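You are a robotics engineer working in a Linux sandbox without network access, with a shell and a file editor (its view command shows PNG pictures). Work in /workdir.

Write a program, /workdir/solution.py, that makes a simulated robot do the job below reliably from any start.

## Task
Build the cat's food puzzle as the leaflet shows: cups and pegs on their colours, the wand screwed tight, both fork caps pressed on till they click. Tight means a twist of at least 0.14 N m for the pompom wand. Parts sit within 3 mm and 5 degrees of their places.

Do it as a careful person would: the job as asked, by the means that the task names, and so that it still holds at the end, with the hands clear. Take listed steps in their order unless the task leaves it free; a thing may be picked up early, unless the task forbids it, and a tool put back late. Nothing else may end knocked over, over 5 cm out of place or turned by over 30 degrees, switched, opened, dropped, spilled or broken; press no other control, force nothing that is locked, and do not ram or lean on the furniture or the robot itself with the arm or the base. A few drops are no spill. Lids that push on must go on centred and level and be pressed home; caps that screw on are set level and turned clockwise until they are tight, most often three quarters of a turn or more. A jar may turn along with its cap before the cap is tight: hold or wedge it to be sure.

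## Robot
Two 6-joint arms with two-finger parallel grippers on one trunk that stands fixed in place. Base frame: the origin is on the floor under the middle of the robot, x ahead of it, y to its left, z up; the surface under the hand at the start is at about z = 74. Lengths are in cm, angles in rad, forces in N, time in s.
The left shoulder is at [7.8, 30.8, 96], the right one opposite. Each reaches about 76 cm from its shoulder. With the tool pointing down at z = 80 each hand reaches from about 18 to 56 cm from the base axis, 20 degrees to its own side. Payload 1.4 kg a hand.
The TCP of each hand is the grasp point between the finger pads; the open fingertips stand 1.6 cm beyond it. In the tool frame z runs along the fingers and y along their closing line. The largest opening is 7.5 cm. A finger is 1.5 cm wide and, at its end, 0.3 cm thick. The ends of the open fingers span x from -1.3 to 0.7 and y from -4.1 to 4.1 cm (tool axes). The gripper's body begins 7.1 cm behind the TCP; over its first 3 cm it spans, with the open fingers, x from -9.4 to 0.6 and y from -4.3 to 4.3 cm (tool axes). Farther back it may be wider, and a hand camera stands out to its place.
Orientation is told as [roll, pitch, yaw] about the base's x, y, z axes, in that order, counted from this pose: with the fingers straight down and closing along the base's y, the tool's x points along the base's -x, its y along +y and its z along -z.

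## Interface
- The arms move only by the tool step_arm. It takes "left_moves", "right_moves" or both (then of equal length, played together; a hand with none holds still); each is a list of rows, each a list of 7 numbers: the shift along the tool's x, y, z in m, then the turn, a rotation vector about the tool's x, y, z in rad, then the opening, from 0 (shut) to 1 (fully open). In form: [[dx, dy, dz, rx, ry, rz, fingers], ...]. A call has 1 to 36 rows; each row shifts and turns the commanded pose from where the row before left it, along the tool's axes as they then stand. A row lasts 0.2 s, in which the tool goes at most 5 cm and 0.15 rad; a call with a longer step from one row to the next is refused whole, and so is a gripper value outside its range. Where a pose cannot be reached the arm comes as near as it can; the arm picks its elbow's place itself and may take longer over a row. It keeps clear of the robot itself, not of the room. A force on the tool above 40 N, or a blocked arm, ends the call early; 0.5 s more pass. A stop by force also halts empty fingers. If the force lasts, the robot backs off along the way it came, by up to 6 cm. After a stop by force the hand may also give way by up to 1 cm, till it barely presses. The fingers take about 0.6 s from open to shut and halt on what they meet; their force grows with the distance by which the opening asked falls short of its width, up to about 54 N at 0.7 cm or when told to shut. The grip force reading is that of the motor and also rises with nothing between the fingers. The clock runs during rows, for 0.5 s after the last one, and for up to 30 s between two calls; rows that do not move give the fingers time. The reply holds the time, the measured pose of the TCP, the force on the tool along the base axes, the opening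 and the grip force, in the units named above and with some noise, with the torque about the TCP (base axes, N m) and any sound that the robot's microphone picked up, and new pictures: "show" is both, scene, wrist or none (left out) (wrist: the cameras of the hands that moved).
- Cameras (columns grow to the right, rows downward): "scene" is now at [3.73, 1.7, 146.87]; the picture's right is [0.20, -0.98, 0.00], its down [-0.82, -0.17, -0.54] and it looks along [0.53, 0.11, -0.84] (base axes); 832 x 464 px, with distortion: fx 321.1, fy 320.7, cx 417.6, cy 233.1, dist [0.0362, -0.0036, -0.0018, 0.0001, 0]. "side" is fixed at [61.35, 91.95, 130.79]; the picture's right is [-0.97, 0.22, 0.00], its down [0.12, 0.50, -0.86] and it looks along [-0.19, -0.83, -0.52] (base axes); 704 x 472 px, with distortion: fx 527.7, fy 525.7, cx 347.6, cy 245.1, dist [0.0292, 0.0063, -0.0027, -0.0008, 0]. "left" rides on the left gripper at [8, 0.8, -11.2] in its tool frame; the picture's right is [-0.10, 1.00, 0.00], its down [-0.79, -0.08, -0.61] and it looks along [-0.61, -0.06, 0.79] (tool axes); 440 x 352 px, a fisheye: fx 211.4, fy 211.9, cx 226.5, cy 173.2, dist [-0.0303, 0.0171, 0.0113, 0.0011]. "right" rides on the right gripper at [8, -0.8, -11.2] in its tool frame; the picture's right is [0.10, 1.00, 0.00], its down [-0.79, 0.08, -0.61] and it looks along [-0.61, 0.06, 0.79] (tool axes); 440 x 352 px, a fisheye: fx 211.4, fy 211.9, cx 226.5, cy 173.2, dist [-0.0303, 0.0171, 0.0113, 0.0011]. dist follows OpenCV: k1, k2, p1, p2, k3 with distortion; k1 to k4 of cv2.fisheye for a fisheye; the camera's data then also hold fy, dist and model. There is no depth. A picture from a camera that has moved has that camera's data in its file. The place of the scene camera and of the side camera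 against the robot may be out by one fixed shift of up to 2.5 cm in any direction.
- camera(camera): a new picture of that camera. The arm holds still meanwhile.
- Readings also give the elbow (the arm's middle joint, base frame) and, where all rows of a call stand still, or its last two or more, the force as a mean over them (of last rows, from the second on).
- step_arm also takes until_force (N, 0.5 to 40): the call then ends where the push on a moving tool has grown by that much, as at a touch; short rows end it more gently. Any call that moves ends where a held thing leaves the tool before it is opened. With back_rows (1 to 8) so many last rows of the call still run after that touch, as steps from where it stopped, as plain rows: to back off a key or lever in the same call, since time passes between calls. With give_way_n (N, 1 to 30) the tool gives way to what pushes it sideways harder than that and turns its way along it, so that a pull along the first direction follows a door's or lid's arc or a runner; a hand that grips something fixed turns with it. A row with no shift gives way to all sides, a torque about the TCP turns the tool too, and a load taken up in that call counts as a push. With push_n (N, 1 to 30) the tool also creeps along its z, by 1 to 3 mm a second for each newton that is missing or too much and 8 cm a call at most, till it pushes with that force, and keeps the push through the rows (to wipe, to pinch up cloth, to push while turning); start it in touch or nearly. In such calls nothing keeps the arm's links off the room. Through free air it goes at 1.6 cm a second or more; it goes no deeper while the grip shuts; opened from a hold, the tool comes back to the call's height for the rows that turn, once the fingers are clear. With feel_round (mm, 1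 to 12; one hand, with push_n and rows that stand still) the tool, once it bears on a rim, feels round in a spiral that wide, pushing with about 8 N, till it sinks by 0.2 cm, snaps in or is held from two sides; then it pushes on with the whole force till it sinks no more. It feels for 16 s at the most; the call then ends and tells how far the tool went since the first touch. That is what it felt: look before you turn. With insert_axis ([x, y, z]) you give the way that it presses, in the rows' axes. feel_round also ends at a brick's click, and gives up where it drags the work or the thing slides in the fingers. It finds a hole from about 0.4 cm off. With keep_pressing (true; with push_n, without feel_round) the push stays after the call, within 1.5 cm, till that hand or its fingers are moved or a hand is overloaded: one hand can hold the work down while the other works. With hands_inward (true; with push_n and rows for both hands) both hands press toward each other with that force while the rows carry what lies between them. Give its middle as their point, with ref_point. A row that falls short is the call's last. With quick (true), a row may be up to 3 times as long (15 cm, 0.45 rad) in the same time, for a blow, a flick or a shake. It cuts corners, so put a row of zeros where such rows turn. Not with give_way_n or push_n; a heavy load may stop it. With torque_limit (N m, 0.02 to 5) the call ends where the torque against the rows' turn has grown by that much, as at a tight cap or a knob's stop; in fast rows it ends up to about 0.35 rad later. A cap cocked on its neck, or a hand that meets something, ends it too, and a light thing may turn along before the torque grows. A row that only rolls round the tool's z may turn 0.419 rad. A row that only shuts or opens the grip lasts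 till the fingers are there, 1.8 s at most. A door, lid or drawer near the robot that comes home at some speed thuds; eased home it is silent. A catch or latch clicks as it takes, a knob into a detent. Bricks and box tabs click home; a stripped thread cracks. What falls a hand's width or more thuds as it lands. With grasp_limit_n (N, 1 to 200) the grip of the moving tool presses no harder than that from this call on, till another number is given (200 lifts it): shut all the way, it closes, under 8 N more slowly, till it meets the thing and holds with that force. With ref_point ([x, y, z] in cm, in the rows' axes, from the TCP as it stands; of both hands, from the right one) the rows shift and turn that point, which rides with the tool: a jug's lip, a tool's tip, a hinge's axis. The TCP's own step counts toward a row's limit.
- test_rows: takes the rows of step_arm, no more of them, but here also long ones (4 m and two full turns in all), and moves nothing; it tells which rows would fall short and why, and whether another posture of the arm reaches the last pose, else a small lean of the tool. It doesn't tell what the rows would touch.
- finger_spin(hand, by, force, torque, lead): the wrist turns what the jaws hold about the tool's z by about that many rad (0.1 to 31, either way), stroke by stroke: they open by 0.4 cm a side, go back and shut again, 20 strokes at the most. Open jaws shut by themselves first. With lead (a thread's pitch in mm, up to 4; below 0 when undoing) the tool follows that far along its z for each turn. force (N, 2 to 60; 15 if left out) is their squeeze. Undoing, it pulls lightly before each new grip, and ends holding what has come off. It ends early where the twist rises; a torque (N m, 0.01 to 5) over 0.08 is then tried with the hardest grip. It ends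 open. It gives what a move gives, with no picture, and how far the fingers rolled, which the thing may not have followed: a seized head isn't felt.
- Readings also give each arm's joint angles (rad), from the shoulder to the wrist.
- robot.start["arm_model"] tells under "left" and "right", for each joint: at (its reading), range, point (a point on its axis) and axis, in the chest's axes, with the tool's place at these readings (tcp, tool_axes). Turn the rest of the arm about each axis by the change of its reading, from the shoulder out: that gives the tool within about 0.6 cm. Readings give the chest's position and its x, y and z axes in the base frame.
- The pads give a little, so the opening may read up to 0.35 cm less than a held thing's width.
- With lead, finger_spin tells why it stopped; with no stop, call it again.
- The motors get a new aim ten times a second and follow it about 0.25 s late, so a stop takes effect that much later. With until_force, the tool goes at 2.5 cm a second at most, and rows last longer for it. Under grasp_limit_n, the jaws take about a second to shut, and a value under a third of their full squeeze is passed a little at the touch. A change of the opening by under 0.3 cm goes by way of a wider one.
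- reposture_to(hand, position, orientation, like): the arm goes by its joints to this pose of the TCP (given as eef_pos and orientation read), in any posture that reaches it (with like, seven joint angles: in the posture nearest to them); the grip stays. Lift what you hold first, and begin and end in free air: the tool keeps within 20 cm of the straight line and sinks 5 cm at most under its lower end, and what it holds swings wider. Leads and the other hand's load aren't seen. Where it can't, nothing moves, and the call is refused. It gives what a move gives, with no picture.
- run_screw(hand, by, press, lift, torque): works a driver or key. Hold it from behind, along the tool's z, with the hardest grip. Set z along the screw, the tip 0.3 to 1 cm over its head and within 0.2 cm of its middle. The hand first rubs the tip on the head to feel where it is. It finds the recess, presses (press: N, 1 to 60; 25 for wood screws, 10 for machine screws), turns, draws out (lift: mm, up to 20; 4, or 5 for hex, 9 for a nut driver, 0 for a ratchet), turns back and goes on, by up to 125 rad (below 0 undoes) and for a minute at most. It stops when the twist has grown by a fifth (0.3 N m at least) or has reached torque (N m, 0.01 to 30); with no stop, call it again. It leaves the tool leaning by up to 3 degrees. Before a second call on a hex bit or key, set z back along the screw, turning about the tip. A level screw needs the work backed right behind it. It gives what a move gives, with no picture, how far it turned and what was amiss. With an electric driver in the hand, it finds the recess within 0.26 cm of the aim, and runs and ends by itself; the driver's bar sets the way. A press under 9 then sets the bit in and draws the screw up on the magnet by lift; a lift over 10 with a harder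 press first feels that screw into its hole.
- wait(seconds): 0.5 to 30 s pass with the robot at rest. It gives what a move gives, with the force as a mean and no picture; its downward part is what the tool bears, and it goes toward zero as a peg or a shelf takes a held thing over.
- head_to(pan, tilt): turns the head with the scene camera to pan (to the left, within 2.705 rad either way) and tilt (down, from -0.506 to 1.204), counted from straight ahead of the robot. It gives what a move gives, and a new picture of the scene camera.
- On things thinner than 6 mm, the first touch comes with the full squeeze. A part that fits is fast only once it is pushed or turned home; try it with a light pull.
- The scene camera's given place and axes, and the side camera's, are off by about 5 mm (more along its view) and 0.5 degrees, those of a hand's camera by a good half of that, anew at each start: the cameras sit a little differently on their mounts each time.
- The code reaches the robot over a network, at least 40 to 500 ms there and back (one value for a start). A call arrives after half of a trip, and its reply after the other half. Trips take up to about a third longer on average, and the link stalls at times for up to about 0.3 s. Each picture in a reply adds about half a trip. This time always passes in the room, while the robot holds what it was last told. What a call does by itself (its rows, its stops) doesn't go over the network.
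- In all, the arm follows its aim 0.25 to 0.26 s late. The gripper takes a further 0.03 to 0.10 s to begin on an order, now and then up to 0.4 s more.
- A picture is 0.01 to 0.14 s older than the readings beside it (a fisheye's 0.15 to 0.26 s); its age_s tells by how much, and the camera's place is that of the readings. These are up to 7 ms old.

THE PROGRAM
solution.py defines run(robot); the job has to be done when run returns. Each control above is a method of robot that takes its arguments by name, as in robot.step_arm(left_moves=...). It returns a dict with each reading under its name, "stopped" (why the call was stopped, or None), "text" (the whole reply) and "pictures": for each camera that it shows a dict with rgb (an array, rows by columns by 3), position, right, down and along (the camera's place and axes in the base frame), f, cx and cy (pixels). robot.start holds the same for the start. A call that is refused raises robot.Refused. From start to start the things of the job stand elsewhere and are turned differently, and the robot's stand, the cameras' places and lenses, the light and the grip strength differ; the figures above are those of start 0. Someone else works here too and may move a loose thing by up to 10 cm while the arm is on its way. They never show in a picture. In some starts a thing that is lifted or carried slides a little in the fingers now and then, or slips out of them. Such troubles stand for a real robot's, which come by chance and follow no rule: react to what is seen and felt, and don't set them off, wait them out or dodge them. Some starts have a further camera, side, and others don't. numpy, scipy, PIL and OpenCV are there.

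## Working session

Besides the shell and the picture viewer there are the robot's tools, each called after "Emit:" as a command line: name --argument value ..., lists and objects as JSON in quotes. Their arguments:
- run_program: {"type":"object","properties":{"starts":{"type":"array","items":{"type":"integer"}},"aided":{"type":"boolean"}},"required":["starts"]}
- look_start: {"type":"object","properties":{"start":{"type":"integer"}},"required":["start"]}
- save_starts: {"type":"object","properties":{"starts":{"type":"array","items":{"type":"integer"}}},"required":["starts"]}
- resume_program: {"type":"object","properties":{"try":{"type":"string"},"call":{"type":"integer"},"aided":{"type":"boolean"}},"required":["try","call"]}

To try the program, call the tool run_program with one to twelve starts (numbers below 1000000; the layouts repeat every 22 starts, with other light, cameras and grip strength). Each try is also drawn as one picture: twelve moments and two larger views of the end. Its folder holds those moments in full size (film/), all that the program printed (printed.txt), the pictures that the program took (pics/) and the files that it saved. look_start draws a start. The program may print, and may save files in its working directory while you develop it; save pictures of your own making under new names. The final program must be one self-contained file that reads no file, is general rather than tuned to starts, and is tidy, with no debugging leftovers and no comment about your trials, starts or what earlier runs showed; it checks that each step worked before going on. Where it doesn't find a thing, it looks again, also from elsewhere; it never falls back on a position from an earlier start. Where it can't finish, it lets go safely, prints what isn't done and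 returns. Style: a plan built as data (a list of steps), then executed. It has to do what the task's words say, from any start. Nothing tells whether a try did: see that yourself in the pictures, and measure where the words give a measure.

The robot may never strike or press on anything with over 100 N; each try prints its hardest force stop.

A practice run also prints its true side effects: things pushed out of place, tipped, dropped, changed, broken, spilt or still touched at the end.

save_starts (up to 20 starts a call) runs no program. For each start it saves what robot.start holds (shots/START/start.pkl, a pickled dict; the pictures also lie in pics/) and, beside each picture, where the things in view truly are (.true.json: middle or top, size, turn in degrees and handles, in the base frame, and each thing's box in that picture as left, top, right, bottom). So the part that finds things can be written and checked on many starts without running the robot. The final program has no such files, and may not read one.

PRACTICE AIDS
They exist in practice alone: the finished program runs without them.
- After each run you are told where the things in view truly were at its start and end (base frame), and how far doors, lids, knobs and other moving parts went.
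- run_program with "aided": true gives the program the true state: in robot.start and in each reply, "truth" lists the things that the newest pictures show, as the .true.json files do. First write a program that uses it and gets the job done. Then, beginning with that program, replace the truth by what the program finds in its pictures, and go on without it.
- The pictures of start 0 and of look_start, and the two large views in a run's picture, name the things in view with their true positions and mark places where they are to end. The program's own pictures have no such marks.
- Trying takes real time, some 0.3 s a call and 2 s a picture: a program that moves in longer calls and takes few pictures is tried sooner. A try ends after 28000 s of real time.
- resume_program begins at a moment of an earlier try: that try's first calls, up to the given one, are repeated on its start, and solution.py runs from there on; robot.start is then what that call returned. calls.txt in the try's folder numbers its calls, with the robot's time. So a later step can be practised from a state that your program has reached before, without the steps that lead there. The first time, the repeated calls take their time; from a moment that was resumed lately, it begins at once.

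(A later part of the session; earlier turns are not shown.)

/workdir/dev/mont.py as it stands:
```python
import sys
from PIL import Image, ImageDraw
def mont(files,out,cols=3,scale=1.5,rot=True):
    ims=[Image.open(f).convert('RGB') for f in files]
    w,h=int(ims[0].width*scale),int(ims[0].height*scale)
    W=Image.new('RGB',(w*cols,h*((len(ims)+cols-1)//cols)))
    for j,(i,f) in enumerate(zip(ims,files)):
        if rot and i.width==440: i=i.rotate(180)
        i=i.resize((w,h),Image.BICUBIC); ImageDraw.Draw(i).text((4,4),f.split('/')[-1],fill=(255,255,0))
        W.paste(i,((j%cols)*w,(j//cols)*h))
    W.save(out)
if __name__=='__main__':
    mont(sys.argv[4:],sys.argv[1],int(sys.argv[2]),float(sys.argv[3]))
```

```bash
cd /workdir && cut -c1-220 runs/024_start9/say.txt | head -330
```

```text
   5   10s  = find_base board 0.88 (45.7 6.4 74.0 y170 l0)
   5   10s  = find_base holder 0.82 (46.3 -22.3 74.0 y-99 l0)
   6   27s  = look good 555 bias [0.0 -0.0 0.0]d [0.0 0.0 -0.0]mm
   7   32s  = look good 329 bias [0.0 -0.0 -0.0]d [0.0 -0.3 0.0]mm
   8   36s  = look good 510 bias [-0.0 0.0 -0.2]d [-0.7 -1.2 -0.2]mm
   9   41s  = look good 556 bias [0.1 0.1 0.1]d [-0.1 0.6 -0.4]mm
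  11   51s  = look good 176 bias [-0.0 -0.0 -0.0]d [0.0 -0.1 0.1]mm
  13   62s  = look good 422 bias [-0.0 0.0 -0.0]d [0.0 -0.0 0.0]mm
  14   67s  = look good 348 bias [-0.0 -0.0 -0.1]d [0.7 -0.7 -0.4]mm
  15   72s  = look good 456 bias [-0.0 -0.0 -0.0]d [0.4 -0.4 -0.2]mm
  16   76s  = look good 579 bias [-0.2 0.1 0.1]d [-0.2 -0.6 -1.0]mm
  18   86s  = look good 28 bias [-0.0 -0.1 0.1]d [0.4 0.2 0.2]mm
  20   93s   = find_on_table purple drum 0.69 (37.4 57.2 76.1 y135 l0)
  20   93s   = find_on_table red cup 0.79 (22.1 21.5 74.0 y7 l0)
  20   93s   = find_on_table yellow cup 0.71 (22.7 35.1 74.0 y10 l0)
  20   93s   = find_on_table blue cup 0.77 (43.7 30.0 74.0 y-1 l0)
  20   93s   = find_on_table white lid 0.83 (51.9 39.3 74.0 y-12 l0)
  20   93s   = find_on_table white lid 0.77 (53.7 23.4 74.0 y-7 l0)
  20   93s   = find_on_table white lid 0.84 (74.8 34.1 74.0 y-3 l0)
  20   93s   = find_on_table black cap 0.90 (55.2 46.9 74.0 y61 l0)
  20   93s   = find_on_table black cap 0.87 (59.0 36.1 74.0 y85 l0)
  20   93s   = find_on_table green short peg 0.82 (58.1 -44.4 74.0 y-15 l0)
  20   93s   = find_on_table green short peg 0.49 (29.6 -28.0 74.0 y6 l0)
  20   93s   search short peg
  21  104s    = look good 50 bias [0.1 -0.3 -0.0]d [1.2 0.7 1.4]mm
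  21  104s    = find_on_table green short peg 0.67 (56.8 -44.8 74.8 y-16 l90)
  21  104s   search short peg
  24  118s    = look good 159 bias [0.1 -0.1 -0.0]d [0.5 0.3 -0.1]mm
  24  118s    = find_on_table green short peg 0.72 (33.0 -29.4 74.8 y164 l90)
  24  118s  = find_missing 
      board wood (46.5 4.4 74.0 y168 l0) 
      holder dark (45.8 -24.3 74.0 y-101 l0) 
      leaflet paper (72.3 8.2 74.0 y-3 l0) 
      wand fork (48.8 -32.0 74.4 y-101 l0) holder
      fork fork (40.3 -26.7 74.4 y-101 l0) holder
      fork fork (39.3 -31.6 74.4 y-101 l0) holder
      fence teal (42.8 -14.0 74.4 y-101 l0) holder
      fence teal (42.0 -17.9 74.4 y-101 l0) holder
      fence teal (41.2 -21.8 74.4 y-101 l0) holder
      tall peg orange (51.1 -15.6 74.5 y-101 l0) holder
      tall peg orange (49.3 -24.6 74.5 y-101 l0) holder
      tall peg orange (55.1 -18.8 74.5 y-101 l0) holder
      drum purple (37.4 57.2 76.1 y135 l0) 
      cup red (22.1 21.5 74.0 y7 l0) 
      cup yellow (22.7 35.1 74.0 y10 l0) 
      cup blue (43.7 30.0 74.0 y-1 l0) 
      lid white (51.9 39.3 74.0 y-12 l0) 
      lid white (53.7 23.4 74.0 y-7 l0) 
      lid white (74.8 34.1 74.0 y-3 l0) 
      cap black (55.2 46.9 74.0 y61 l0) 
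      cap black (59.0 36.1 74.0 y85 l0) 
      short peg green (56.8 -44.8 74.8 y-16 l90) 
      short peg green (33.0 -29.4 74.8 y164 l90) 
  24  118s   = best_drag left [0.0 0.0 9.4]d [-62.0 -22.0 0.0]mm
  25  133s    = look good 236 bias [-0.1 -0.1 0.0]d [0.3 -0.7 0.3]mm
  30  139s    = reach_down miss [-0.2 -0.1 0.3]d [0.0 1.1 -1.1]mm
  31  140s    mv  lag [-0.31 -2.21 -1.22] F [-0.4, 1.1, 2.1] Tq [-0.08, -0.01, -0.16] w 1.78 52.9 
  41  156s    = look good 570 bias [0.1 -0.0 0.1]d [0.4 0.2 -0.3]mm
  41  156s   = drag_board miss [0.0 0.0 1.6]d [12.5 5.3 0.0]mm
  41  156s   = best_drag stay
  41  156s  carry_out ======== wand
  41  156s   = next_carry fork wand at (48.8 -31.9 74.4 y-101 l0) right g2 t20 w2.7 -> board(1.6 0.2 2.4 y0 l0) (0s cpu; total cpu 46 wall 197)
  41  156s   pick wand
  43  173s    = look good 100 bias [0.3 -0.2 0.0]d [0.6 1.9 0.8]mm
  43  173s    = spot 0.65 moved [0.0 0.0 0.0]d [-0.6 1.3 0.0]mm
  45  177s    = reach_down miss [-0.0 0.1 0.0]d [0.7 -0.3 -0.4]mm
  46  178s    = look good 99 bias [0.2 -0.1 -0.1]d [0.4 0.9 0.4]mm
  47  180s    mv  lag [ 0.04  0.52 -0.6 ] F [-0.5, -0.1, 0.2] Tq [0.01, 0.0, 0.0] w 2.62 42.1 
  48  181s   picked lag [0.07 0.43 1.74] F [0.3, -0.1, -0.6] Tq [-0.01, -0.01, 0.01] w 2.62 41.1 
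  48  181s   screw_on 
  48  181s    press_in 
  49  187s      = look good 482 bias [-0.1 -0.1 0.1]d [0.0 -0.1 -0.4]mm
  49  187s      = look_at_load 0.77 grip-taken [0.9 -0.5 0.0]d [1.7 2.5 -0.2]mm
  52  191s      = look good 507 bias [-0.1 -0.1 0.1]d [0.3 -0.2 -0.3]mm
  52  191s      = look_at_load 0.80 grip-taken [0.8 -0.5 0.0]d [1.7 2.4 -0.4]mm
  52  191s     = hover miss [-0.2 0.3 0.2]d [0.0 -0.4 -0.5]mm
  53  193s      mv  lag [ 0.08  0.45 -0.85] F [-1.4, -0.9, -0.7] Tq [-0.04, 0.0, 0.0] w 2.62 41.5 
  54  194s      mv  lag [ 1.52  1.57 -3.67] F [0.2, -0.4, 7.7] Tq [-0.11, 0.1, 0.0] w 2.62 41.3 
  55  195s      mv  lag [ 2.2   2.4  -4.44] F [-1.7, -2.5, 6.8] Tq [0.0, 0.0, -0.01] w 2.62 41.5 
  55  195s     bore lag [ 2.2   2.4  -4.44] F [-1.7, -2.5, 6.8] Tq [0.0, 0.0, -0.01] w 2.62 41.5 
  56  196s      = look good 496 bias [-0.0 -0.2 0.1]d [0.4 -0.2 0.7]mm
  56  196s      = look_at_load 0.78 grip-taken [1.9 -1.4 0.0]d [3.5 4.4 -0.4]mm
  56  196s     = off_seat high 4.6 aside 0.5 lean 0.9
  58  199s    mv  lag [ 0.63  1.16 -0.62] F [-1.3, -1.0, -1.2] Tq [0.08, -0.06, 0.01] w 2.62 41.5 
  60  201s    mv  lag [ 0.21  0.38 -0.48] F [1.4, 0.9, 1.2] Tq [-0.04, 0.03, -0.03] w 4.41 0.1 
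  62  206s    mv  lag [-0.11  0.18 -0.88] F [-0.8, -0.4, 0.7] Tq [0.1, -0.16, 0.03] w 2.61 41.8 
  63  213s    mv  lag [ 0.53 -0.32 -1.98] F [-1.3, -0.4, 1.9] Tq [0.03, 0.05, -0.01] w 2.61 41.6 
  65  215s    mv  lag [ 0.06 -0.32 -0.77] F [0.6, 0.6, -0.1] Tq [-0.01, 0.0, 0.01] w 4.44 0.0 
  67  223s    mv  lag [ 0.21  0.17 -0.61] F [0.4, 0.2, 2.6] Tq [-0.02, -0.09, 0.0] w 2.61 42.0 
  68  230s    mv  lag [ 0.52 -0.25 -2.06] F [-2.1, -0.8, 2.5] Tq [-0.02, 0.03, 0.02] w 2.61 42.0 
  70  232s    mv  lag [ 0.42  0.5  -0.13] F [0.0, 0.7, 0.4] Tq [0.02, 0.02, -0.02] w 4.4 0.1 
  72  239s    mv  lag [ 0.16 -0.02 -0.51] F [0.1, -0.4, -0.4] Tq [0.01, 0.0, 0.02] w 2.62 41.5 
  73  246s    mv  lag [ 0.63 -0.31 -1.78] F [0.0, -0.4, 1.0] Tq [-0.08, 0.04, 0.04] w 2.62 41.6 
  75  248s    mv  lag [ 0.08 -0.01 -0.29] F [-0.4, 0.5, 1.3] Tq [-0.05, 0.01, 0.0] w 4.41 0.1 
  77  256s    mv  lag [ 0.31  0.   -0.25] F [-0.7, 0.3, 0.4] Tq [-0.02, -0.02, 0.01] w 2.66 41.7 
  78  263s    mv  lag [ 0.27  0.11 -1.48] F [-0.2, 1.2, 2.0] Tq [-0.29, 0.12, 0.03] w 2.63 41.4 
  80  264s    mv  lag [ 0.1  -0.35 -0.15] F [-0.2, -1.8, 0.3] Tq [0.0, -0.02, 0.01] w 4.42 0.1 
  82  272s    mv  lag [0.58 0.41 1.13] F [0.5, 0.7, 0.5] Tq [-0.02, 0.03, 0.02] w 2.59 41.9 
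  83  279s    mv  lag [ 0.58 -0.48 -0.24] F [-1.2, -0.8, 0.7] Tq [-0.01, 0.01, 0.0] w 2.59 41.5 
  85  281s    mv  lag [ 0.27 -0.38 -0.31] F [-0.4, 0.7, 0.2] Tq [0.01, -0.02, 0.0] w 4.44 0.1 
  87  289s    mv  lag [ 0.78 -0.6  -0.8 ] F [0.6, 0.2, 1.8] Tq [-0.03, -0.03, 0.0] w 2.64 42.4 
  88  296s    mv  lag [-0.09 -0.35 -2.42] F [-2.0, -0.8, 1.1] Tq [0.06, -0.05, 0.04] w 2.64 41.5 
  90  297s    mv  lag [ 0.07  0.09 -0.67] F [0.2, 0.8, 0.1] Tq [0.0, 0.02, -0.01] w 4.44 0.1 
  92  305s    mv  lag [ 0.72 -0.84 -0.03] F [-0.6, -0.1, 0.3] Tq [-0.03, -0.03, -0.02] w 2.62 42.1 
  93  312s    mv  lag [-0.26 -0.41 -1.76] F [-1.6, -1.3, 2.6] Tq [0.05, -0.02, 0.02] w 2.62 41.7 
  95  314s    mv  lag [ 0.13 -0.14 -0.3 ] F [0.8, 1.4, 0.2] Tq [0.02, -0.03, 0.04] w 4.41 0.2 
  97  322s    mv  lag [ 0.34 -0.62  0.08] F [-0.7, -0.1, 0.5] Tq [-0.01, 0.02, -0.01] w 2.6 41.6 
  98  327s     ~ step_arm stopped in row 22 (right hand): the torque grew by the amount asked; the commanded pose is now the measured one
  98  327s    mv  lag [-0.03 -0.01 -0.03] F [-2.6, 0.4, 3.8] Tq [-0.02, 0.11, -0.08] w 2.59 40.7 STOP
  98  327s    tighten idle 0.02
  99  329s     mv  lag [ 1.28 -1.08  0.26] F [-2.3, -2.9, 1.5] Tq [0.17, 0.05, 0.18] w 2.59 41.2 
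 100  330s     mv  lag [ 1.28 -1.27  0.24] F [-2.2, -3.2, 1.1] Tq [0.2, 0.04, 0.14] w 2.59 41.4 
 101  332s     mv  lag [ 1.52 -1.24  0.11] F [-0.6, -2.7, 1.1] Tq [0.19, 0.06, 0.25] w 2.6 41.1 
 102  333s     mv  lag [ 1.28 -1.2   0.5 ] F [-1.8, -3.1, 2.7] Tq [0.15, 0.01, 0.42] w 2.6 41.1 
 103  334s     mv  lag [ 0.96 -1.41  0.32] F [1.0, -1.7, 0.7] Tq [0.0, 0.0, 0.47] w 2.6 40.8 
 103  334s    = tighten True
 103  334s   let_go 
 105  337s    mv  lag [-0.2   0.04  0.12] F [0.9, -0.2, 0.3] Tq [-0.03, 0.01, -0.02] w 3.6 0.0 
 106  338s    = look good 288 bias [-0.5 0.2 0.1]d [0.1 -1.1 -2.3]mm
 106  338s    = still_there True 0.68 n146
 106  338s  carry_out ======== forks
 106  338s   = next_carry fork fork at (40.0 -26.9 74.4 y-101 l0) right g14 t10 w3.6 -> board(-2.6 5.0 1.2 y0 l0) (0s cpu; total cpu 53 wall 444)
 106  338s   pick fork
 108  348s    = look good 153 bias [0.1 0.1 0.1]d [-0.2 1.1 -0.8]mm
 108  348s    = spot 0.32 moved [0.0 0.0 -0.0]d [0.1 1.2 0.0]mm
 110  352s    = reach_down miss [0.3 -0.4 -0.1]d [1.0 -0.3 0.8]mm
 111  353s    = look good 122 bias [0.1 0.1 0.2]d [-0.4 1.2 -1.0]mm
 112  355s    mv  lag [-0.12 -0.67 -0.92] F [-0.5, -0.6, 0.1] Tq [0.0, 0.04, -0.02] w 3.52 53.1 
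 113  356s   picked lag [0.82 0.04 1.44] F [1.4, 0.1, -1.7] Tq [0.02, -0.02, 0.02] w 3.52 52.9 
 113  356s   press_in 
 114  365s     = look good 323 bias [-0.0 0.1 -0.2]d [0.7 -1.7 -0.5]mm
 114  365s     = look_at_load 0.83 grip-taken [-0.3 -0.7 0.0]d [1.8 -0.3 -1.3]mm
 119  370s     = look good 304 bias [-0.1 0.1 -0.2]d [0.7 -2.1 -0.9]mm
 119  370s     = look_at_load 0.78 grip-taken [0.1 1.2 0.1]d [-1.1 0.1 -0.1]mm
 123  375s     = look good 309 bias [-0.1 0.0 -0.2]d [1.0 -2.0 -0.6]mm
 123  375s     = look_at_load 0.67 grip-taken [0.0 0.0 0.0]d [0.0 0.0 0.0]mm
 125  378s     = look good 316 bias [-0.1 0.1 -0.1]d [0.8 -1.5 -0.8]mm
 125  378s     = look_at_load 0.77 grip-taken [0.2 1.3 -0.0]d [-1.0 0.1 -0.4]mm
 126  380s    = hover miss [0.2 0.5 -0.1]d [-0.0 0.5 0.1]mm
 129  383s    bore lag [ 0.4   0.15 -6.44] F [-0.3, 0.2, 12.4] Tq [-0.15, 0.01, -0.03] w 3.52 53.2 
 130  384s     = look good 323 bias [-0.0 -0.1 -0.0]d [0.9 -0.7 1.0]mm
 130  384s     = look_at_load 0.76 grip-taken [-0.0 -0.8 0.0]d [1.0 -0.1 0.4]mm
 130  384s    = off_seat high 7.9 aside 2.9 lean 2.2
 133  390s     = look good 334 bias [-0.1 -0.0 0.1]d [-0.4 0.3 -0.1]mm
 133  390s     = look_at_load 0.79 grip-taken [-0.0 -4.4 0.1]d [4.2 0.1 0.9]mm
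 135  393s     = look good 334 bias [-0.1 -0.0 0.1]d [-0.3 0.1 -0.1]mm
 135  393s     = look_at_load 0.80 grip-taken [0.1 -1.5 0.0]d [1.4 0.1 0.1]mm
 138  396s    = hover miss [0.1 0.2 -0.2]d [-0.6 -0.1 0.0]mm
 139  414s     ~ step_arm the right tool went since the first touch: [-0.02, -0.01, 0.01]
 139  414s    mv  lag [-0.01  1.74  9.72] F [0.7, 1.4, 9.8] Tq [-0.21, -0.04, -0.04] w 3.52 52.6 
 140  416s    bore lag [-1.    2.83  4.06] F [-2.0, -0.4, 18.5] Tq [-0.39, 0.0, -0.05] w 3.52 53.7 
 141  416s     = look good 319 bias [0.1 -0.3 0.2]d [0.5 0.9 2.3]mm
 141  416s     = look_at_load 0.76 grip-taken [0.1 -0.9 0.0]d [0.9 0.1 0.1]mm
 141  416s    = off_seat high 7.8 aside 2.4 lean 0.8
 144  422s     = look good 352 bias [-0.1 0.0 -0.1]d [0.7 -0.9 -0.5]mm
 144  422s     = look_at_load 0.59 grip-taken [-0.2 -0.9 0.1]d [1.2 -0.3 0.2]mm
 144  422s     = look good 351 bias [-0.1 0.0 -0.1]d [0.6 -0.8 -0.5]mm
 144  422s     = look_at_load 0.59 grip-taken [-0.2 -0.9 0.1]d [1.2 -0.3 0.2]mm
 144  422s     = look good 351 bias [-0.1 0.0 -0.1]d [0.6 -0.8 -0.5]mm
 144  422s     = look_at_load 0.59 grip-taken [-0.2 -0.9 0.1]d [1.2 -0.3 0.1]mm
 144  422s     = look good 352 bias [-0.1 0.0 -0.1]d [0.5 -0.7 -0.4]mm
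 144  422s     = look_at_load 0.59 grip-taken [-0.2 -0.9 0.1]d [1.2 -0.3 0.1]mm
 144  422s    = hover miss [-0.1 -0.2 0.1]d [0.9 -4.9 5.1]mm
 145  443s     ~ step_arm the right tool went since the first touch: [0.23, -0.03, 0.02]
 145  443s    mv  lag [-3.22  6.01 27.94] F [-0.9, 1.5, 10.4] Tq [-0.16, 0.08, -0.04] w 3.52 52.8 
 146  444s    bore lag [-4.08  7.48 22.05] F [-0.6, 1.0, 20.1] Tq [-0.35, 0.17, -0.03] w 3.52 52.7 
 147  445s     = look good 329 bias [0.2 -0.2 0.1]d [-0.2 1.1 2.2]mm
 147  445s     = look_at_load 0.70 grip-taken [-0.3 -0.9 0.1]d [0.9 -0.3 0.4]mm
 147  445s    = off_seat high 8.4 aside 5.0 lean 0.8
 150  451s     = look good 316 bias [0.0 -0.0 -0.0]d [0.7 -0.6 0.1]mm
 150  451s     = look_at_load 0.60 grip-taken [-0.4 0.6 0.1]d [-0.4 -0.2 1.9]mm
 150  451s     = look good 311 bias [0.0 -0.0 -0.0]d [0.7 -0.5 0.1]mm
 150  451s     = look_at_load 0.60 grip-taken [-0.4 0.6 0.1]d [-0.4 -0.2 1.9]mm
 150  451s     = look good 310 bias [0.0 -0.0 -0.0]d [0.6 -0.5 0.1]mm
 150  451s     = look_at_load 0.60 grip-taken [-0.4 0.6 0.1]d [-0.4 -0.2 1.9]mm
 150  451s     = look good 309 bias [0.0 -0.0 -0.0]d [0.6 -0.5 0.1]mm
 150  451s     = look_at_load 0.60 grip-taken [-0.4 0.6 0.1]d [-0.5 -0.2 1.9]mm
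 150  451s    = hover miss [0.1 1.8 0.2]d [6.0 -10.4 -6.7]mm
 151  470s     ~ step_arm the right tool went since the first touch: [0.29, -0.14, 0.05]
 151  470s    mv  lag [-11.85  14.18  28.26] F [-2.2, 2.8, 8.9] Tq [-0.09, 0.16, -0.06] w 3.52 52.5 
 152  471s    bore lag [-12.62  15.73  22.63] F [-2.7, 1.0, 18.9] Tq [-0.26, 0.27, -0.04] w 3.52 52.9 
 153  472s     = look good 300 bias [0.3 -0.1 0.2]d [-0.8 2.0 2.1]mm
 153  472s     = look_at_load 0.59 grip-taken [-0.4 0.6 0.2]d [-0.5 -0.2 1.9]mm
 153  472s    = off_seat high 9.1 aside 11.5 lean 4.5
 155  476s   recover !!!! Trouble: the fork does not go into its place
 157  483s    = find_missing 
      board wood (41.3 2.6 74.0 y178 l0) 
      holder dark (45.6 -24.4 74.0 y-101 l0) 
      leaflet paper (72.3 8.2 74.0 y-3 l0) 
      wand fork (39.7 2.5 76.4 y-52 l0) F
      fork fork (23.2 -51.4 89.4 y135 l16) 
      fork fork (39.0 -31.7 74.4 y-101 l0) holder
      fence teal (42.5 -14.0 74.4 y-101 l0) holder
      fence teal (41.8 -18.0 74.4 y-101 l0) holder
      fence teal (41.0 -21.9 74.4 y-101 l0) holder
      tall peg orange (50.9 -15.7 74.5 y-101 l0) holder
      tall peg orange (49.1 -24.8 74.5 y-101 l0) holder
      tall peg orange (54.8 -18.9 74.5 y-101 l0) holder
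      drum purple (37.4 57.2 76.1 y135 l0) 
      cup red (22.1 21.5 74.0 y7 l0) 
      cup yellow (22.7 35.1 74.0 y10 l0) 
      cup blue (43.7 30.0 74.0 y-1 l0) 
      lid white (51.9 39.3 74.0 y-12 l0) 
      lid white (53.7 23.4 74.0 y-7 l0) 
      lid white (74.8 34.1 74.0 y-3 l0) 
      cap black (55.2 46.9 74.0 y61 l0) 
      cap black (59.0 36.1 74.0 y85 l0) 
      short peg green (56.8 -44.8 74.8 y-16 l90) 
      short peg green (33.0 -29.4 74.8 y164 l90) 
 157  483s   press_in 
 159  495s     = look good 140 bias [0.1 -0.1 -0.2]d [0.3 -0.7 1.2]mm
 159  495s     = look_at_load 0.23 grip-taken [0.0 0.0 0.0]d [0.0 0.0 0.0]mm
 159  495s   recover !!!! Changed: the fork slid in the fingers
 159  495s   press_in 
 160  499s     = look good 102 bias [0.1 0.1 0.0]d [-0.5 0.5 -1.2]mm
 160  499s     = look_at_load 0.43 grip-taken [0.5 -0.1 -0.1]d [0.4 0.8 -0.1]mm
 160  499s     = look good 104 bias [0.0 0.1 0.0]d [-0.4 0.4 -1.1]mm
 160  499s     = look_at_load 0.43 grip-taken [0.5 -0.1 -0.1]d [0.4 0.8 -0.1]mm
 160  499s     = look good 104 bias [0.0 0.1 0.0]d [-0.4 0.3 -1.0]mm
 160  499s     = look_at_load 0.44 grip-taken [0.4 -0.1 -0.1]d [0.3 0.7 -0.1]mm
 160  499s     = look good 105 bias [0.0 0.1 0.0]d [-0.3 0.3 -0.9]mm
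 160  499s     = look_at_load 0.44 grip-taken [0.4 -0.1 -0.1]d [0.3 0.7 -0.1]mm
 160  499s    = hover miss [1.1 0.0 0.1]d [22.3 -16.7 -14.2]mm
 163  504s    bore lag [-25.5   27.38  26.07] F [1.1, 0.8, 8.2] Tq [-0.13, 0.15, 0.0] w 3.52 49.3 
 164  505s     = look good 104 bias [-0.0 -0.0 -0.0]d [-0.0 -0.7 0.3]mm
 164  505s     = look_at_load 0.10 grip-taken [-0.1 0.0 0.0]d [-0.3 -0.8 -0.5]mm
 164  505s    = off_seat high -6.0 aside 34.0 lean 2.4
 167  512s     = look good 74 bias [0.1 0.1 0.2]d [-0.3 2.9 -0.6]mm
 167  512s     = look_at_load 0.24 grip-taken [-0.0 -0.0 0.1]d [-0.0 -0.0 -0.1]mm
 167  512s     = look good 87 bias [0.1 0.1 0.2]d [-0.3 2.2 -0.7]mm
 167  512s     = look_at_load 0.42 grip-taken [0.0 0.0 0.0]d [0.0 0.0 0.0]mm
 167  512s   recover !!!! Changed: the fork slid in the fingers
 167  512s   press_in 
 168  516s     = look good 65 bias [0.1 0.0 0.2]d [-0.1 2.2 -0.7]mm
 168  516s     = look_at_load 0.08 grip-taken [-0.0 0.0 -0.0]d [-0.0 -0.1 -0.0]mm
 168  516s     = look good 62 bias [0.0 -0.0 -0.1]d [-0.0 1.0 -0.7]mm
 168  516s     = look_at_load 0.08 grip-taken [-0.0 0.0 -0.0]d [-0.0 -0.1 -0.0]mm
 168  516s     = look good 63 bias [0.0 -0.1 -0.1]d [0.1 0.6 -0.7]mm
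 168  516s     = look_at_load 0.08 grip-taken [-0.0 0.0 -0.0]d [-0.0 -0.1 -0.0]mm
 168  516s     = look good 65 bias [0.0 -0.0 -0.1]d [0.1 0.4 -0.6]mm
 168  516s     = look_at_load 0.08 grip-taken [-0.0 0.0 -0.0]d [-0.0 -0.1 -0.0]mm
 168  516s    = hover miss [0.6 -0.1 -0.4]d [21.8 -16.0 -15.3]mm
 175  527s    bore lag [-23.43  25.21  25.74] F [2.2, -1.6, 8.3] Tq [0.69, 0.18, -0.1] w 3.51 47.9 
 176  528s     = look good 91 bias [-0.1 -0.1 -0.2]d [0.3 -1.4 -0.5]mm
 176  528s     = look_at_load 0.20 grip-taken [-0.8 0.2 -0.1]d [0.0 -0.6 -0.1]mm
 176  528s    = off_seat high -33.6 aside 20.5 lean 2.2
 179  534s     = look good 84 bias [0.0 0.0 -0.2]d [-0.1 -0.8 -1.1]mm
 179  534s     = look_at_load 0.15 grip-taken [-0.8 0.2 0.0]d [-0.4 -2.2 -0.5]mm
 179  534s     = look good 82 bias [0.0 0.0 -0.2]d [-0.1 -0.8 -1.0]mm
 179  534s     = look_at_load 0.15 grip-taken [-0.8 0.2 0.0]d [-0.4 -2.2 -0.5]mm
 179  534s     = look good 82 bias [0.0 0.0 -0.2]d [-0.1 -0.7 -1.0]mm
 179  534s     = look_at_load 0.15 grip-taken [-0.8 0.2 0.0]d [-0.4 -2.2 -0.5]mm
 179  534s     = look good 82 bias [0.0 0.0 -0.2]d [-0.0 -0.7 -0.9]mm
 179  534s     = look_at_load 0.19 grip-taken [0.0 0.0 0.0]d [0.0 0.0 0.0]mm
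 179  534s   recover !!!! Changed: the fork slid in the fingers
 179  534s   press_in 
 181  547s     = look good 102 bias [0.1 -0.2 0.0]d [0.5 0.0 1.6]mm
 181  547s     = look_at_load 0.38 grip-taken [-1.6 0.3 -0.1]d [-0.2 -1.0 0.1]mm
 181  547s     = look good 107 bias [0.1 -0.1 -0.0]d [0.2 -0.5 1.3]mm
 181  547s     = look_at_load 0.38 grip-taken [-1.6 0.3 -0.1]d [-0.2 -1.0 0.1]mm
 181  547s     = look good 112 bias [0.0 -0.1 -0.1]d [0.2 -0.7 1.2]mm
 181  547s     = look_at_load 0.39 grip-taken [0.0 0.0 0.0]d [0.0 0.0 0.0]mm
 181  547s     = look good 113 bias [0.0 -0.1 -0.1]d [0.1 -0.7 1.1]mm
 181  547s     = look_at_load 0.52 grip-taken [0.0 0.0 0.0]d [0.0 0.0 0.0]mm
 181  547s    = hover miss [-3.4 1.3 -1.4]d [23.7 -12.1 -1.2]mm
 182  550s    bore lag [-26.79  12.6   12.12] F [2.0, -1.1, 16.8] Tq [-0.82, 0.7, 0.23] w 3.51 48.6 
 183  551s     = look good 91 bias [0.1 -0.1 -0.0]d [0.1 -0.1 1.5]mm
 183  551s     = look_at_load 0.61 grip-taken [-0.0 0.0 -0.0]d [0.0 0.0 0.0]mm
 183  551s    = off_seat high 15.9 aside 25.8 lean 1.4
 186  557s     = look good 105 bias [0.1 -0.1 -0.1]d [0.1 -0.7 1.1]mm
 186  557s     = look_at_load 0.62 grip-taken [0.1 -0.0 -0.0]d [0.0 0.2 0.0]mm
 186  557s     = look good 107 bias [0.1 -0.0 -0.1]d [0.0 -0.8 1.0]mm
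 186  557s     = look_at_load 0.62 grip-taken [0.1 -0.0 -0.1]d [0.0 0.2 0.0]mm
 186  557s     = look good 112 bias [0.1 -0.0 -0.1]d [-0.0 -0.9 1.0]mm
 186  557s     = look_at_load 0.62 grip-taken [0.1 -0.0 -0.1]d [0.0 0.2 0.0]mm
 186  557s     = look good 115 bias [0.1 -0.0 -0.1]d [-0.0 -1.0 0.9]mm
 186  557s     = look_at_load 0.62 grip-taken [0.1 -0.0 -0.1]d [0.0 0.1 -0.0]mm
 186  557s    = hover miss [4.5 -0.1 -2.1]d [23.8 -12.3 3.8]mm
 187  576s     ~ step_arm the right tool went since the first touch: [0.03, 0.03, -0.08]
 187  576s    mv  lag [-24.04  16.89  17.69] F [1.3, -0.8, 9.5] Tq [-0.4, 0.37, 0.16] w 3.51 48.8 
 188  578s    bore lag [-26.29  16.29  10.19] F [0.7, -1.4, 15.0] Tq [-0.62, 0.56, 0.14] w 3.51 48.9 
 189  578s     = look good 106 bias [0.1 0.0 -0.1]d [-0.1 -0.3 1.1]mm
 189  578s     = look_at_load 0.62 grip-taken [0.1 -0.0 -0.1]d [0.0 0.1 -0.0]mm
 189  578s    = off_seat high 19.6 aside 25.5 lean 6.6
 192  584s     = look good 118 bias [0.1 -0.0 -0.1]d [-0.1 -0.8 0.9]mm
 192  584s     = look_at_load 0.62 grip-taken [0.1 -0.0 -0.0]d [0.0 0.1 -0.0]mm
 192  584s     = look good 118 bias [0.1 -0.0 -0.1]d [-0.1 -0.8 0.9]mm
 192  584s     = look_at_load 0.62 grip-taken [0.0 -0.0 -0.0]d [0.0 0.1 -0.0]mm
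 192  584s     = look good 117 bias [0.1 -0.0 -0.1]d [-0.1 -0.9 0.8]mm
 192  584s     = look_at_load 0.62 grip-taken [0.0 -0.0 -0.0]d [0.0 0.1 -0.0]mm
 192  584s     = look good 116 bias [0.1 -0.0 -0.1]d [-0.1 -1.0 0.8]mm
 192  584s     = look_at_load 0.62 grip-taken [0.0 -0.0 -0.0]d [0.0 0.1 -0.0]mm
 192  584s    = hover miss [6.1 2.1 -2.4]d [15.4 -7.3 8.6]mm
 193  603s     ~ step_arm the right tool went since the first touch: [-0.08, -0.33, -0.17]
 193  603s    mv  lag [-15.34  17.45  15.43] F [0.4, -0.9, 9.2] Tq [-0.34, 0.29, 0.04] w 3.51 48.3 
 194  605s    bore lag [-17.14  16.45   8.04] F [0.4, -1.0, 14.9] Tq [-0.64, 0.43, 0.05] w 3.51 48.4 
 195  606s     = look good 57 bias [0.2 0.3 -0.2]d [-0.8 -0.0 -0.1]mm
 195  606s     = look_at_load 0.64 grip-taken [0.0 -0.0 0.0]d [0.0 0.0 -0.0]mm
 195  606s    = off_seat high 20.3 aside 14.9 lean 6.9
 198  611s     = look good 118 bias [0.1 -0.1 -0.2]d [0.2 -1.6 0.7]mm
 198  611s     = look_at_load 0.63 grip-taken [0.0 -0.0 0.1]d [0.0 -0.0 -0.0]mm
 198  611s     = look good 118 bias [0.1 -0.1 -0.3]d [0.3 -1.6 0.6]mm
 198  611s     = look_at_load 0.63 grip-taken [0.0 -0.0 0.1]d [0.0 -0.0 -0.0]mm
 198  611s     = look good 118 bias [0.1 -0.1 -0.2]d [0.3 -1.5 0.6]mm
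 198  611s     = look_at_load 0.63 grip-taken [0.0 -0.0 0.1]d [0.0 -0.0 -0.0]mm
 198  611s     = look good 118 bias [0.1 -0.0 -0.2]d [0.2 -1.5 0.6]mm
 198  611s     = look_at_load 0.63 grip-taken [0.0 -0.0 0.1]d [0.0 -0.0 -0.0]mm
 198  611s    = hover miss [4.5 -0.1 -2.3]d [8.6 -12.1 5.0]mm
 199  631s     ~ step_arm the right tool went since the first touch: [0.37, 0.42, 0.0]
 199  631s    mv  lag [-21.84  14.38  15.22] F [-0.7, -0.2, 9.8] Tq [-0.33, 0.31, -0.02] w 3.51 48.7 
 200  632s    bore lag [-23.75  12.61   7.39] F [-0.9, 0.0, 14.4] Tq [-0.56, 0.48, 0.11] w 3.51 48.6 
 201  634s     = look good 115 bias [0.2 0.0 -0.2]d [-0.1 -1.5 1.0]mm
 201  634s     = look_at_load 0.63 grip-taken [-0.0 -0.0 0.1]d [0.0 -0.1 -0.0]mm
 201  634s    = off_seat high 21.8 aside 13.0 lean 6.4
 203  637s   recover !!!! Trouble: the fork does not go into its place
 205  644s     = find_on_table green short peg 0.79 (57.5 -44.1 74.0 y-7 l0)
 205  644s     search short peg
 207  657s      = look good 110 bias [0.0 0.0 -0.4]d [-3.4 -1.2 -0.2]mm
 207  657s      = find_on_table green short peg 0.00 None
 208  660s      = look good 116 bias [0.2 0.1 -0.1]d [-0.7 1.0 -0.1]mm
 208  660s      = find_on_table green short peg 0.00 None
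 209  664s      = look good 290 bias [0.1 -0.0 -0.1]d [-0.5 0.4 -0.5]mm
 209  664s      = find_on_table green short peg 0.00 None
 210  671s      = look good 554 bias [0.0 -0.0 -0.0]d [0.0 -0.2 -0.3]mm
 210  671s      = find_on_table green short peg 0.00 None
 211  675s      = look good 194 bias [-0.1 -0.0 0.1]d [0.3 0.6 0.5]mm
 211  675s      = find_on_table green short peg 0.00 None
 212  683s      = look good 395 bias [0.0 -0.0 0.1]d [0.4 0.7 0.0]mm
 212  683s      = find_on_table green short peg 0.00 None
 213  687s      = look good 195 bias [-0.1 -0.0 0.0]d [-0.0 -0.1 0.1]mm
```

View /workdir/runs/024_start9/film.png

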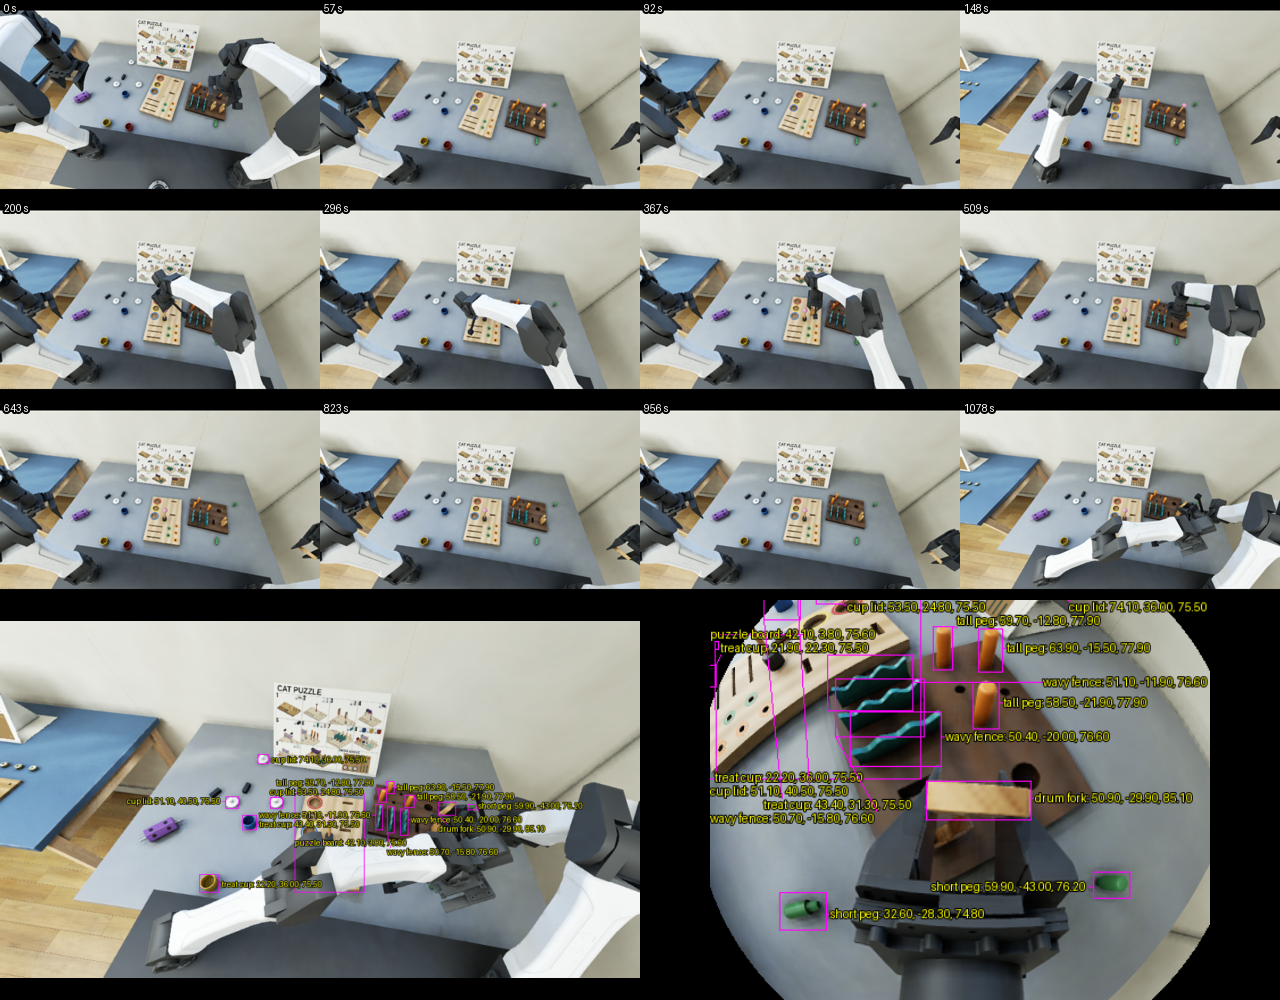

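```bash
cd /workdir && grep END runs/024_start9/say.txt; ls runs/024_start9/pics | grep -v json | sed -n 1,45p | tr '\n' ' '; ls runs/024_start9/o | head -30 | tr '\n' ' '; ls runs/024_start9/st; wc -l runs/024_start9/calls.txt; sed -n 100,108p runs/024_start9/calls.txt
```

```text
 300 1078s  END cpu 164 wall 1679
000_left.png 000_right.png 000_scene.png 000_side.png 006_scene.png 007_left.png 009_left.png 010_left.png 012_left.png 015_left.png 018_right.png 020_right.png 021_right.png 023_right.png 026_right.png 029_scene.png 030_right.png 035_left.png 036_left.png 055_left.png 058_right.png 061_right.png 065_right.png 069_right.png 073_right.png 132_right.png 134_right.png 138_right.png 141_right.png 147_right.png 151_right.png 153_right.png 158_right.png 162_right.png 164_right.png 171_right.png 174_right.png 178_right.png 181_right.png 185_right.png 189_scene.png 191_right.png 192_right.png 196_right.png 200_right.png 0024_head.jpg 0043_spot_wand.jpg 0049_load_wand.jpg 0052_load_wand.jpg 0056_load_wand.jpg 0106_left_wand.jpg 0108_spot_fork.jpg 0114_load_fork.jpg 0119_load_fork.jpg 0123_load_fork.jpg 0125_load_fork.jpg 0130_load_fork.jpg 0133_load_fork.jpg 0135_load_fork.jpg 0141_load_fork.jpg 0144_load_fork.jpg 0147_load_fork.jpg 0150_load_fork.jpg 0153_load_fork.jpg 0157_head.jpg 0159_load_fork.jpg 0160_load_fork.jpg 0164_load_fork.jpg 0167_load_fork.jpg 0168_load_fork.jpg 0176_load_fork.jpg 0179_load_fork.jpg 0181_load_fork.jpg 0183_load_fork.jpg 0186_load_fork.jpg 0024.pkl
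0041.pkl
0106.pkl
0300.pkl
300 runs/024_start9/calls.txt
100 330.2 s step_arm
101 331.6 s step_arm
102 333.0 s step_arm
103 334.4 s step_arm
104 335.4 s step_arm
105 336.7 s step_arm
106 338.5 s step_arm
107 340.0 s reposture_to
108 348.5 s step_arm
```

```bash
cd /workdir && R=runs/024_start9; python3 dev/mont.py v/a.png 3 0.8 $R/o/0108_spot_fork.jpg $R/o/0114_load_fork.jpg $R/o/0125_load_fork.jpg $R/o/0130_load_fork.jpg $R/o/0141_load_fork.jpg $R/o/0153_load_fork.jpg; python3 dev/mont.py v/b.png 2 1.5 $R/pics/153_right.png $R/pics/158_right.png $R/pics/030_right.png $R/pics/035_left.png
```

```text
(no output)
```

View /workdir/v/b.png

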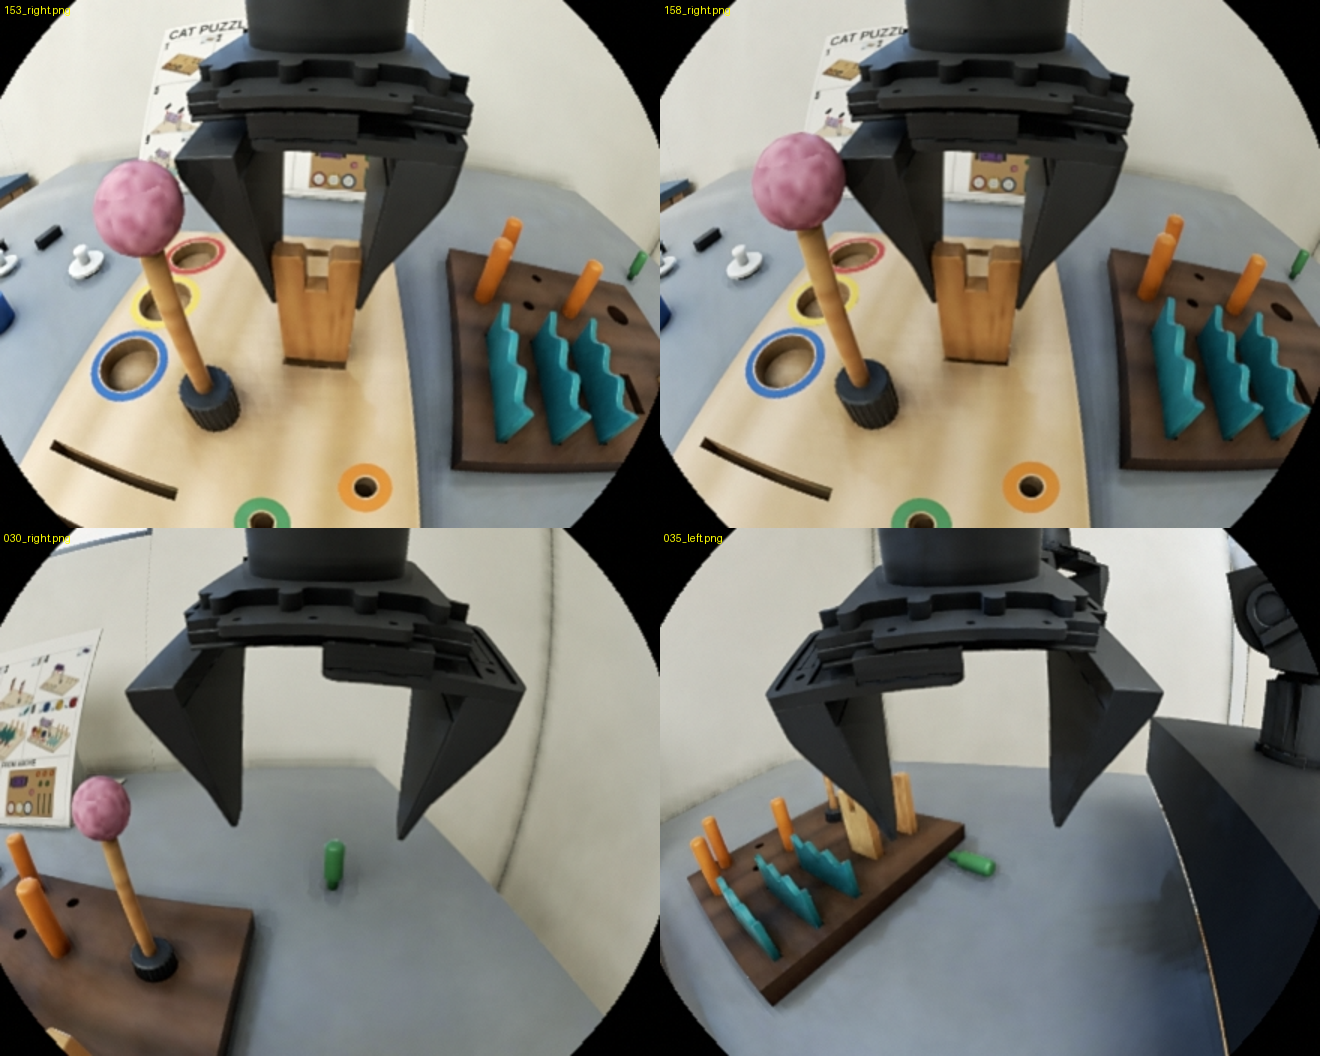

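View /workdir/v/a.png

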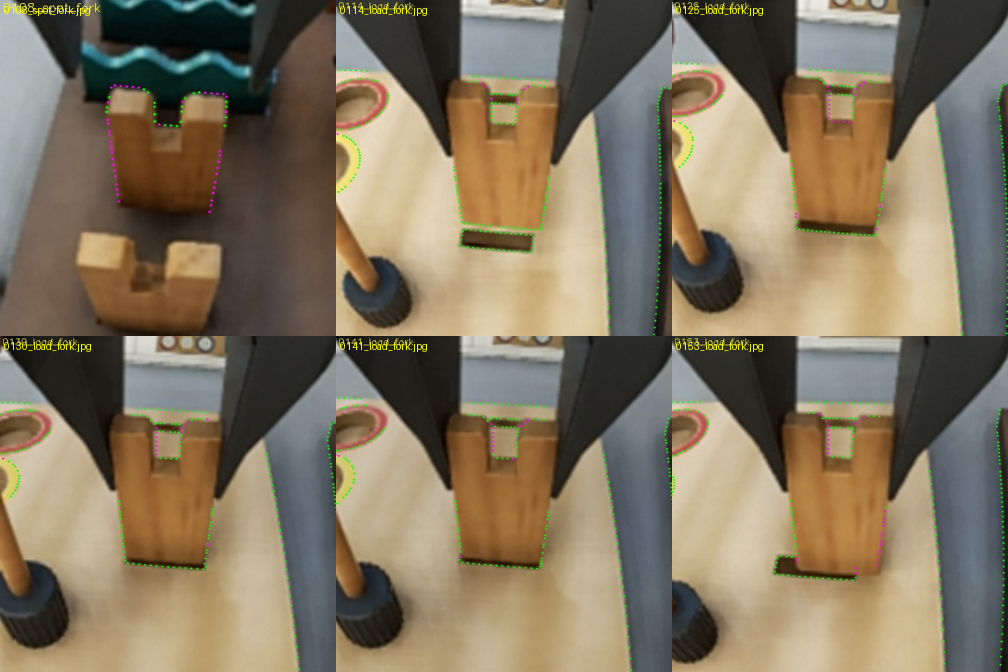

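```bash
cd /workdir && cat dev/off.py | head -40; cat runs/024_start9/pics/158_right.json | head -c 600; df -h . | tail -1; du -sh runs
```

```text
exec(open('/workdir/dev/base2.py').read())
def world_of(f):
    d=pickle.load(open(f,'rb')); w=World(); w.x,w.cov,w.leaflet.T=d['x'],d['cov'],d['leaf']; w.board.T=w.holder.T=np.eye(4)
    w.parts=[Thing(k,SHAPES[k],c,T,False,getattr(w,b) if b else None,L) for k,c,T,b,L in d['parts']]; w.arrange(); w.d=d; return w
def picture(f):
    j=json.load(open(f[:-4]+'.json')); j['rgb']=cv2.imread(f)[...,::-1].copy(); return View(j)
def anchored(W,f,hide=()):
    c='/tmp/anch_'+f.replace('/','_')+'.pkl'
    if os.path.exists(c):
        v=picture(f); v.T,v.tool,v.counts=pickle.load(open(c,'rb')); return v
    v=anchored_(W,f,hide); pickle.dump((v.T,v.tool,v.counts),open(c,'wb')); return v
def anchored_(W,f,hide=()):
    """camera pose of a saved wrist picture, fitted to board and holder"""
    v=picture(f); side='left' if 'left' in f else 'right'; cam=W.d['arms'][side][4]
    told=v.given@inv(cam); q=joints(side,told)[0]; e=W.errors(side); mount=nudged(cam,e[10:])
    x,cov=W.x.copy(),W.cov.copy(); T=forward(side,sagged(q,e))[0]@mount
    v.counts=W.absorb(v,lambda x:T,np.diag([.005]*3+[.2]*3)**2,W.bases,W.things(without=hide),True)
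    W.x,W.cov=x,cov; W.arrange(); v.tool=v.T@inv(mount); return v
from scipy.spatial import cKDTree
def dimfit(make,d0,sd,groups,colour,rounds=3):
    """groups: [(T0, freedom, [(view, other things)])]"""
    keys=list(sd); x=np.zeros(len(keys)+sum(g[1].shape[1] for g in groups))
    def unpack(x):
        d=dict(d0); d.update({k:d0[k]+sd[k]*x[i] for i,k in enumerate(keys)}); i=len(keys); Ts=[]
        for T,F,_ in groups: Ts.append(nudged(T,F@x[i:i+F.shape[1]])); i+=F.shape[1]
        return d,Ts
    for reach in (4,2.5,2)[-rounds:]:
        d,Ts=unpack(x); sh=make(d); obs=[]
        for gi,(g,T) in enumerate(zip(groups,Ts)):
            for v,things in g[2]:
                l=match(v,outline(v,Thing('x',sh,colour,T),things),reach); obs.append((gi,v,l,v.project(apply(T,l.points))[l.found]))
        def res(x):
            d,Ts=unpack(x); sh=make(d); out=[x]
            for gi,v,l,p0 in obs:
                if not len(p0): continue
                P,t,o,_=sh.edges(apply(inv(Ts[gi]),v.eye)); P=apply(Ts[gi],P); px=v.project(P); n=unit((v.project(P+0.02*t@Ts[gi][:3,:3].T)-px)[:,::-1]*[1,-1]); n*=np.sign(np.sum(n*(v.project(P+0.02*o@Ts[gi][:3,:3].T)-px),1))[:,None]
                j=cKDTree(np.c_[px,6*n]).query(np.c_[p0,6*l.normals[l.found]])[1]
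                out.append(np.sum((px[j]-l.pixels[l.found])*n[j],1)/0.6)
            return np.concatenate(out)
        f=res(x); J=np.array([(res(x+0.1*e)-f)/0.1 for e in np.eye(len(x))]).T; dx=np.zeros(len(x))
{"position": [32.65, -1.41, 90.79], "right": [-0.124, 0.9917, 0.0323], "down": [0.5315, 0.0389, 0.8462], "along": [0.8379, 0.1221, -0.5319], "f": 211.4, "cx": 226.5, "cy": 173.2, "fy": 211.9, "dist": [-0.0303, 0.0171, 0.0113, 0.0011], "model": "fisheye", "age_s": 0.209}/dev/vda        252G  2.5G   79G   3% /
597M	runs
```

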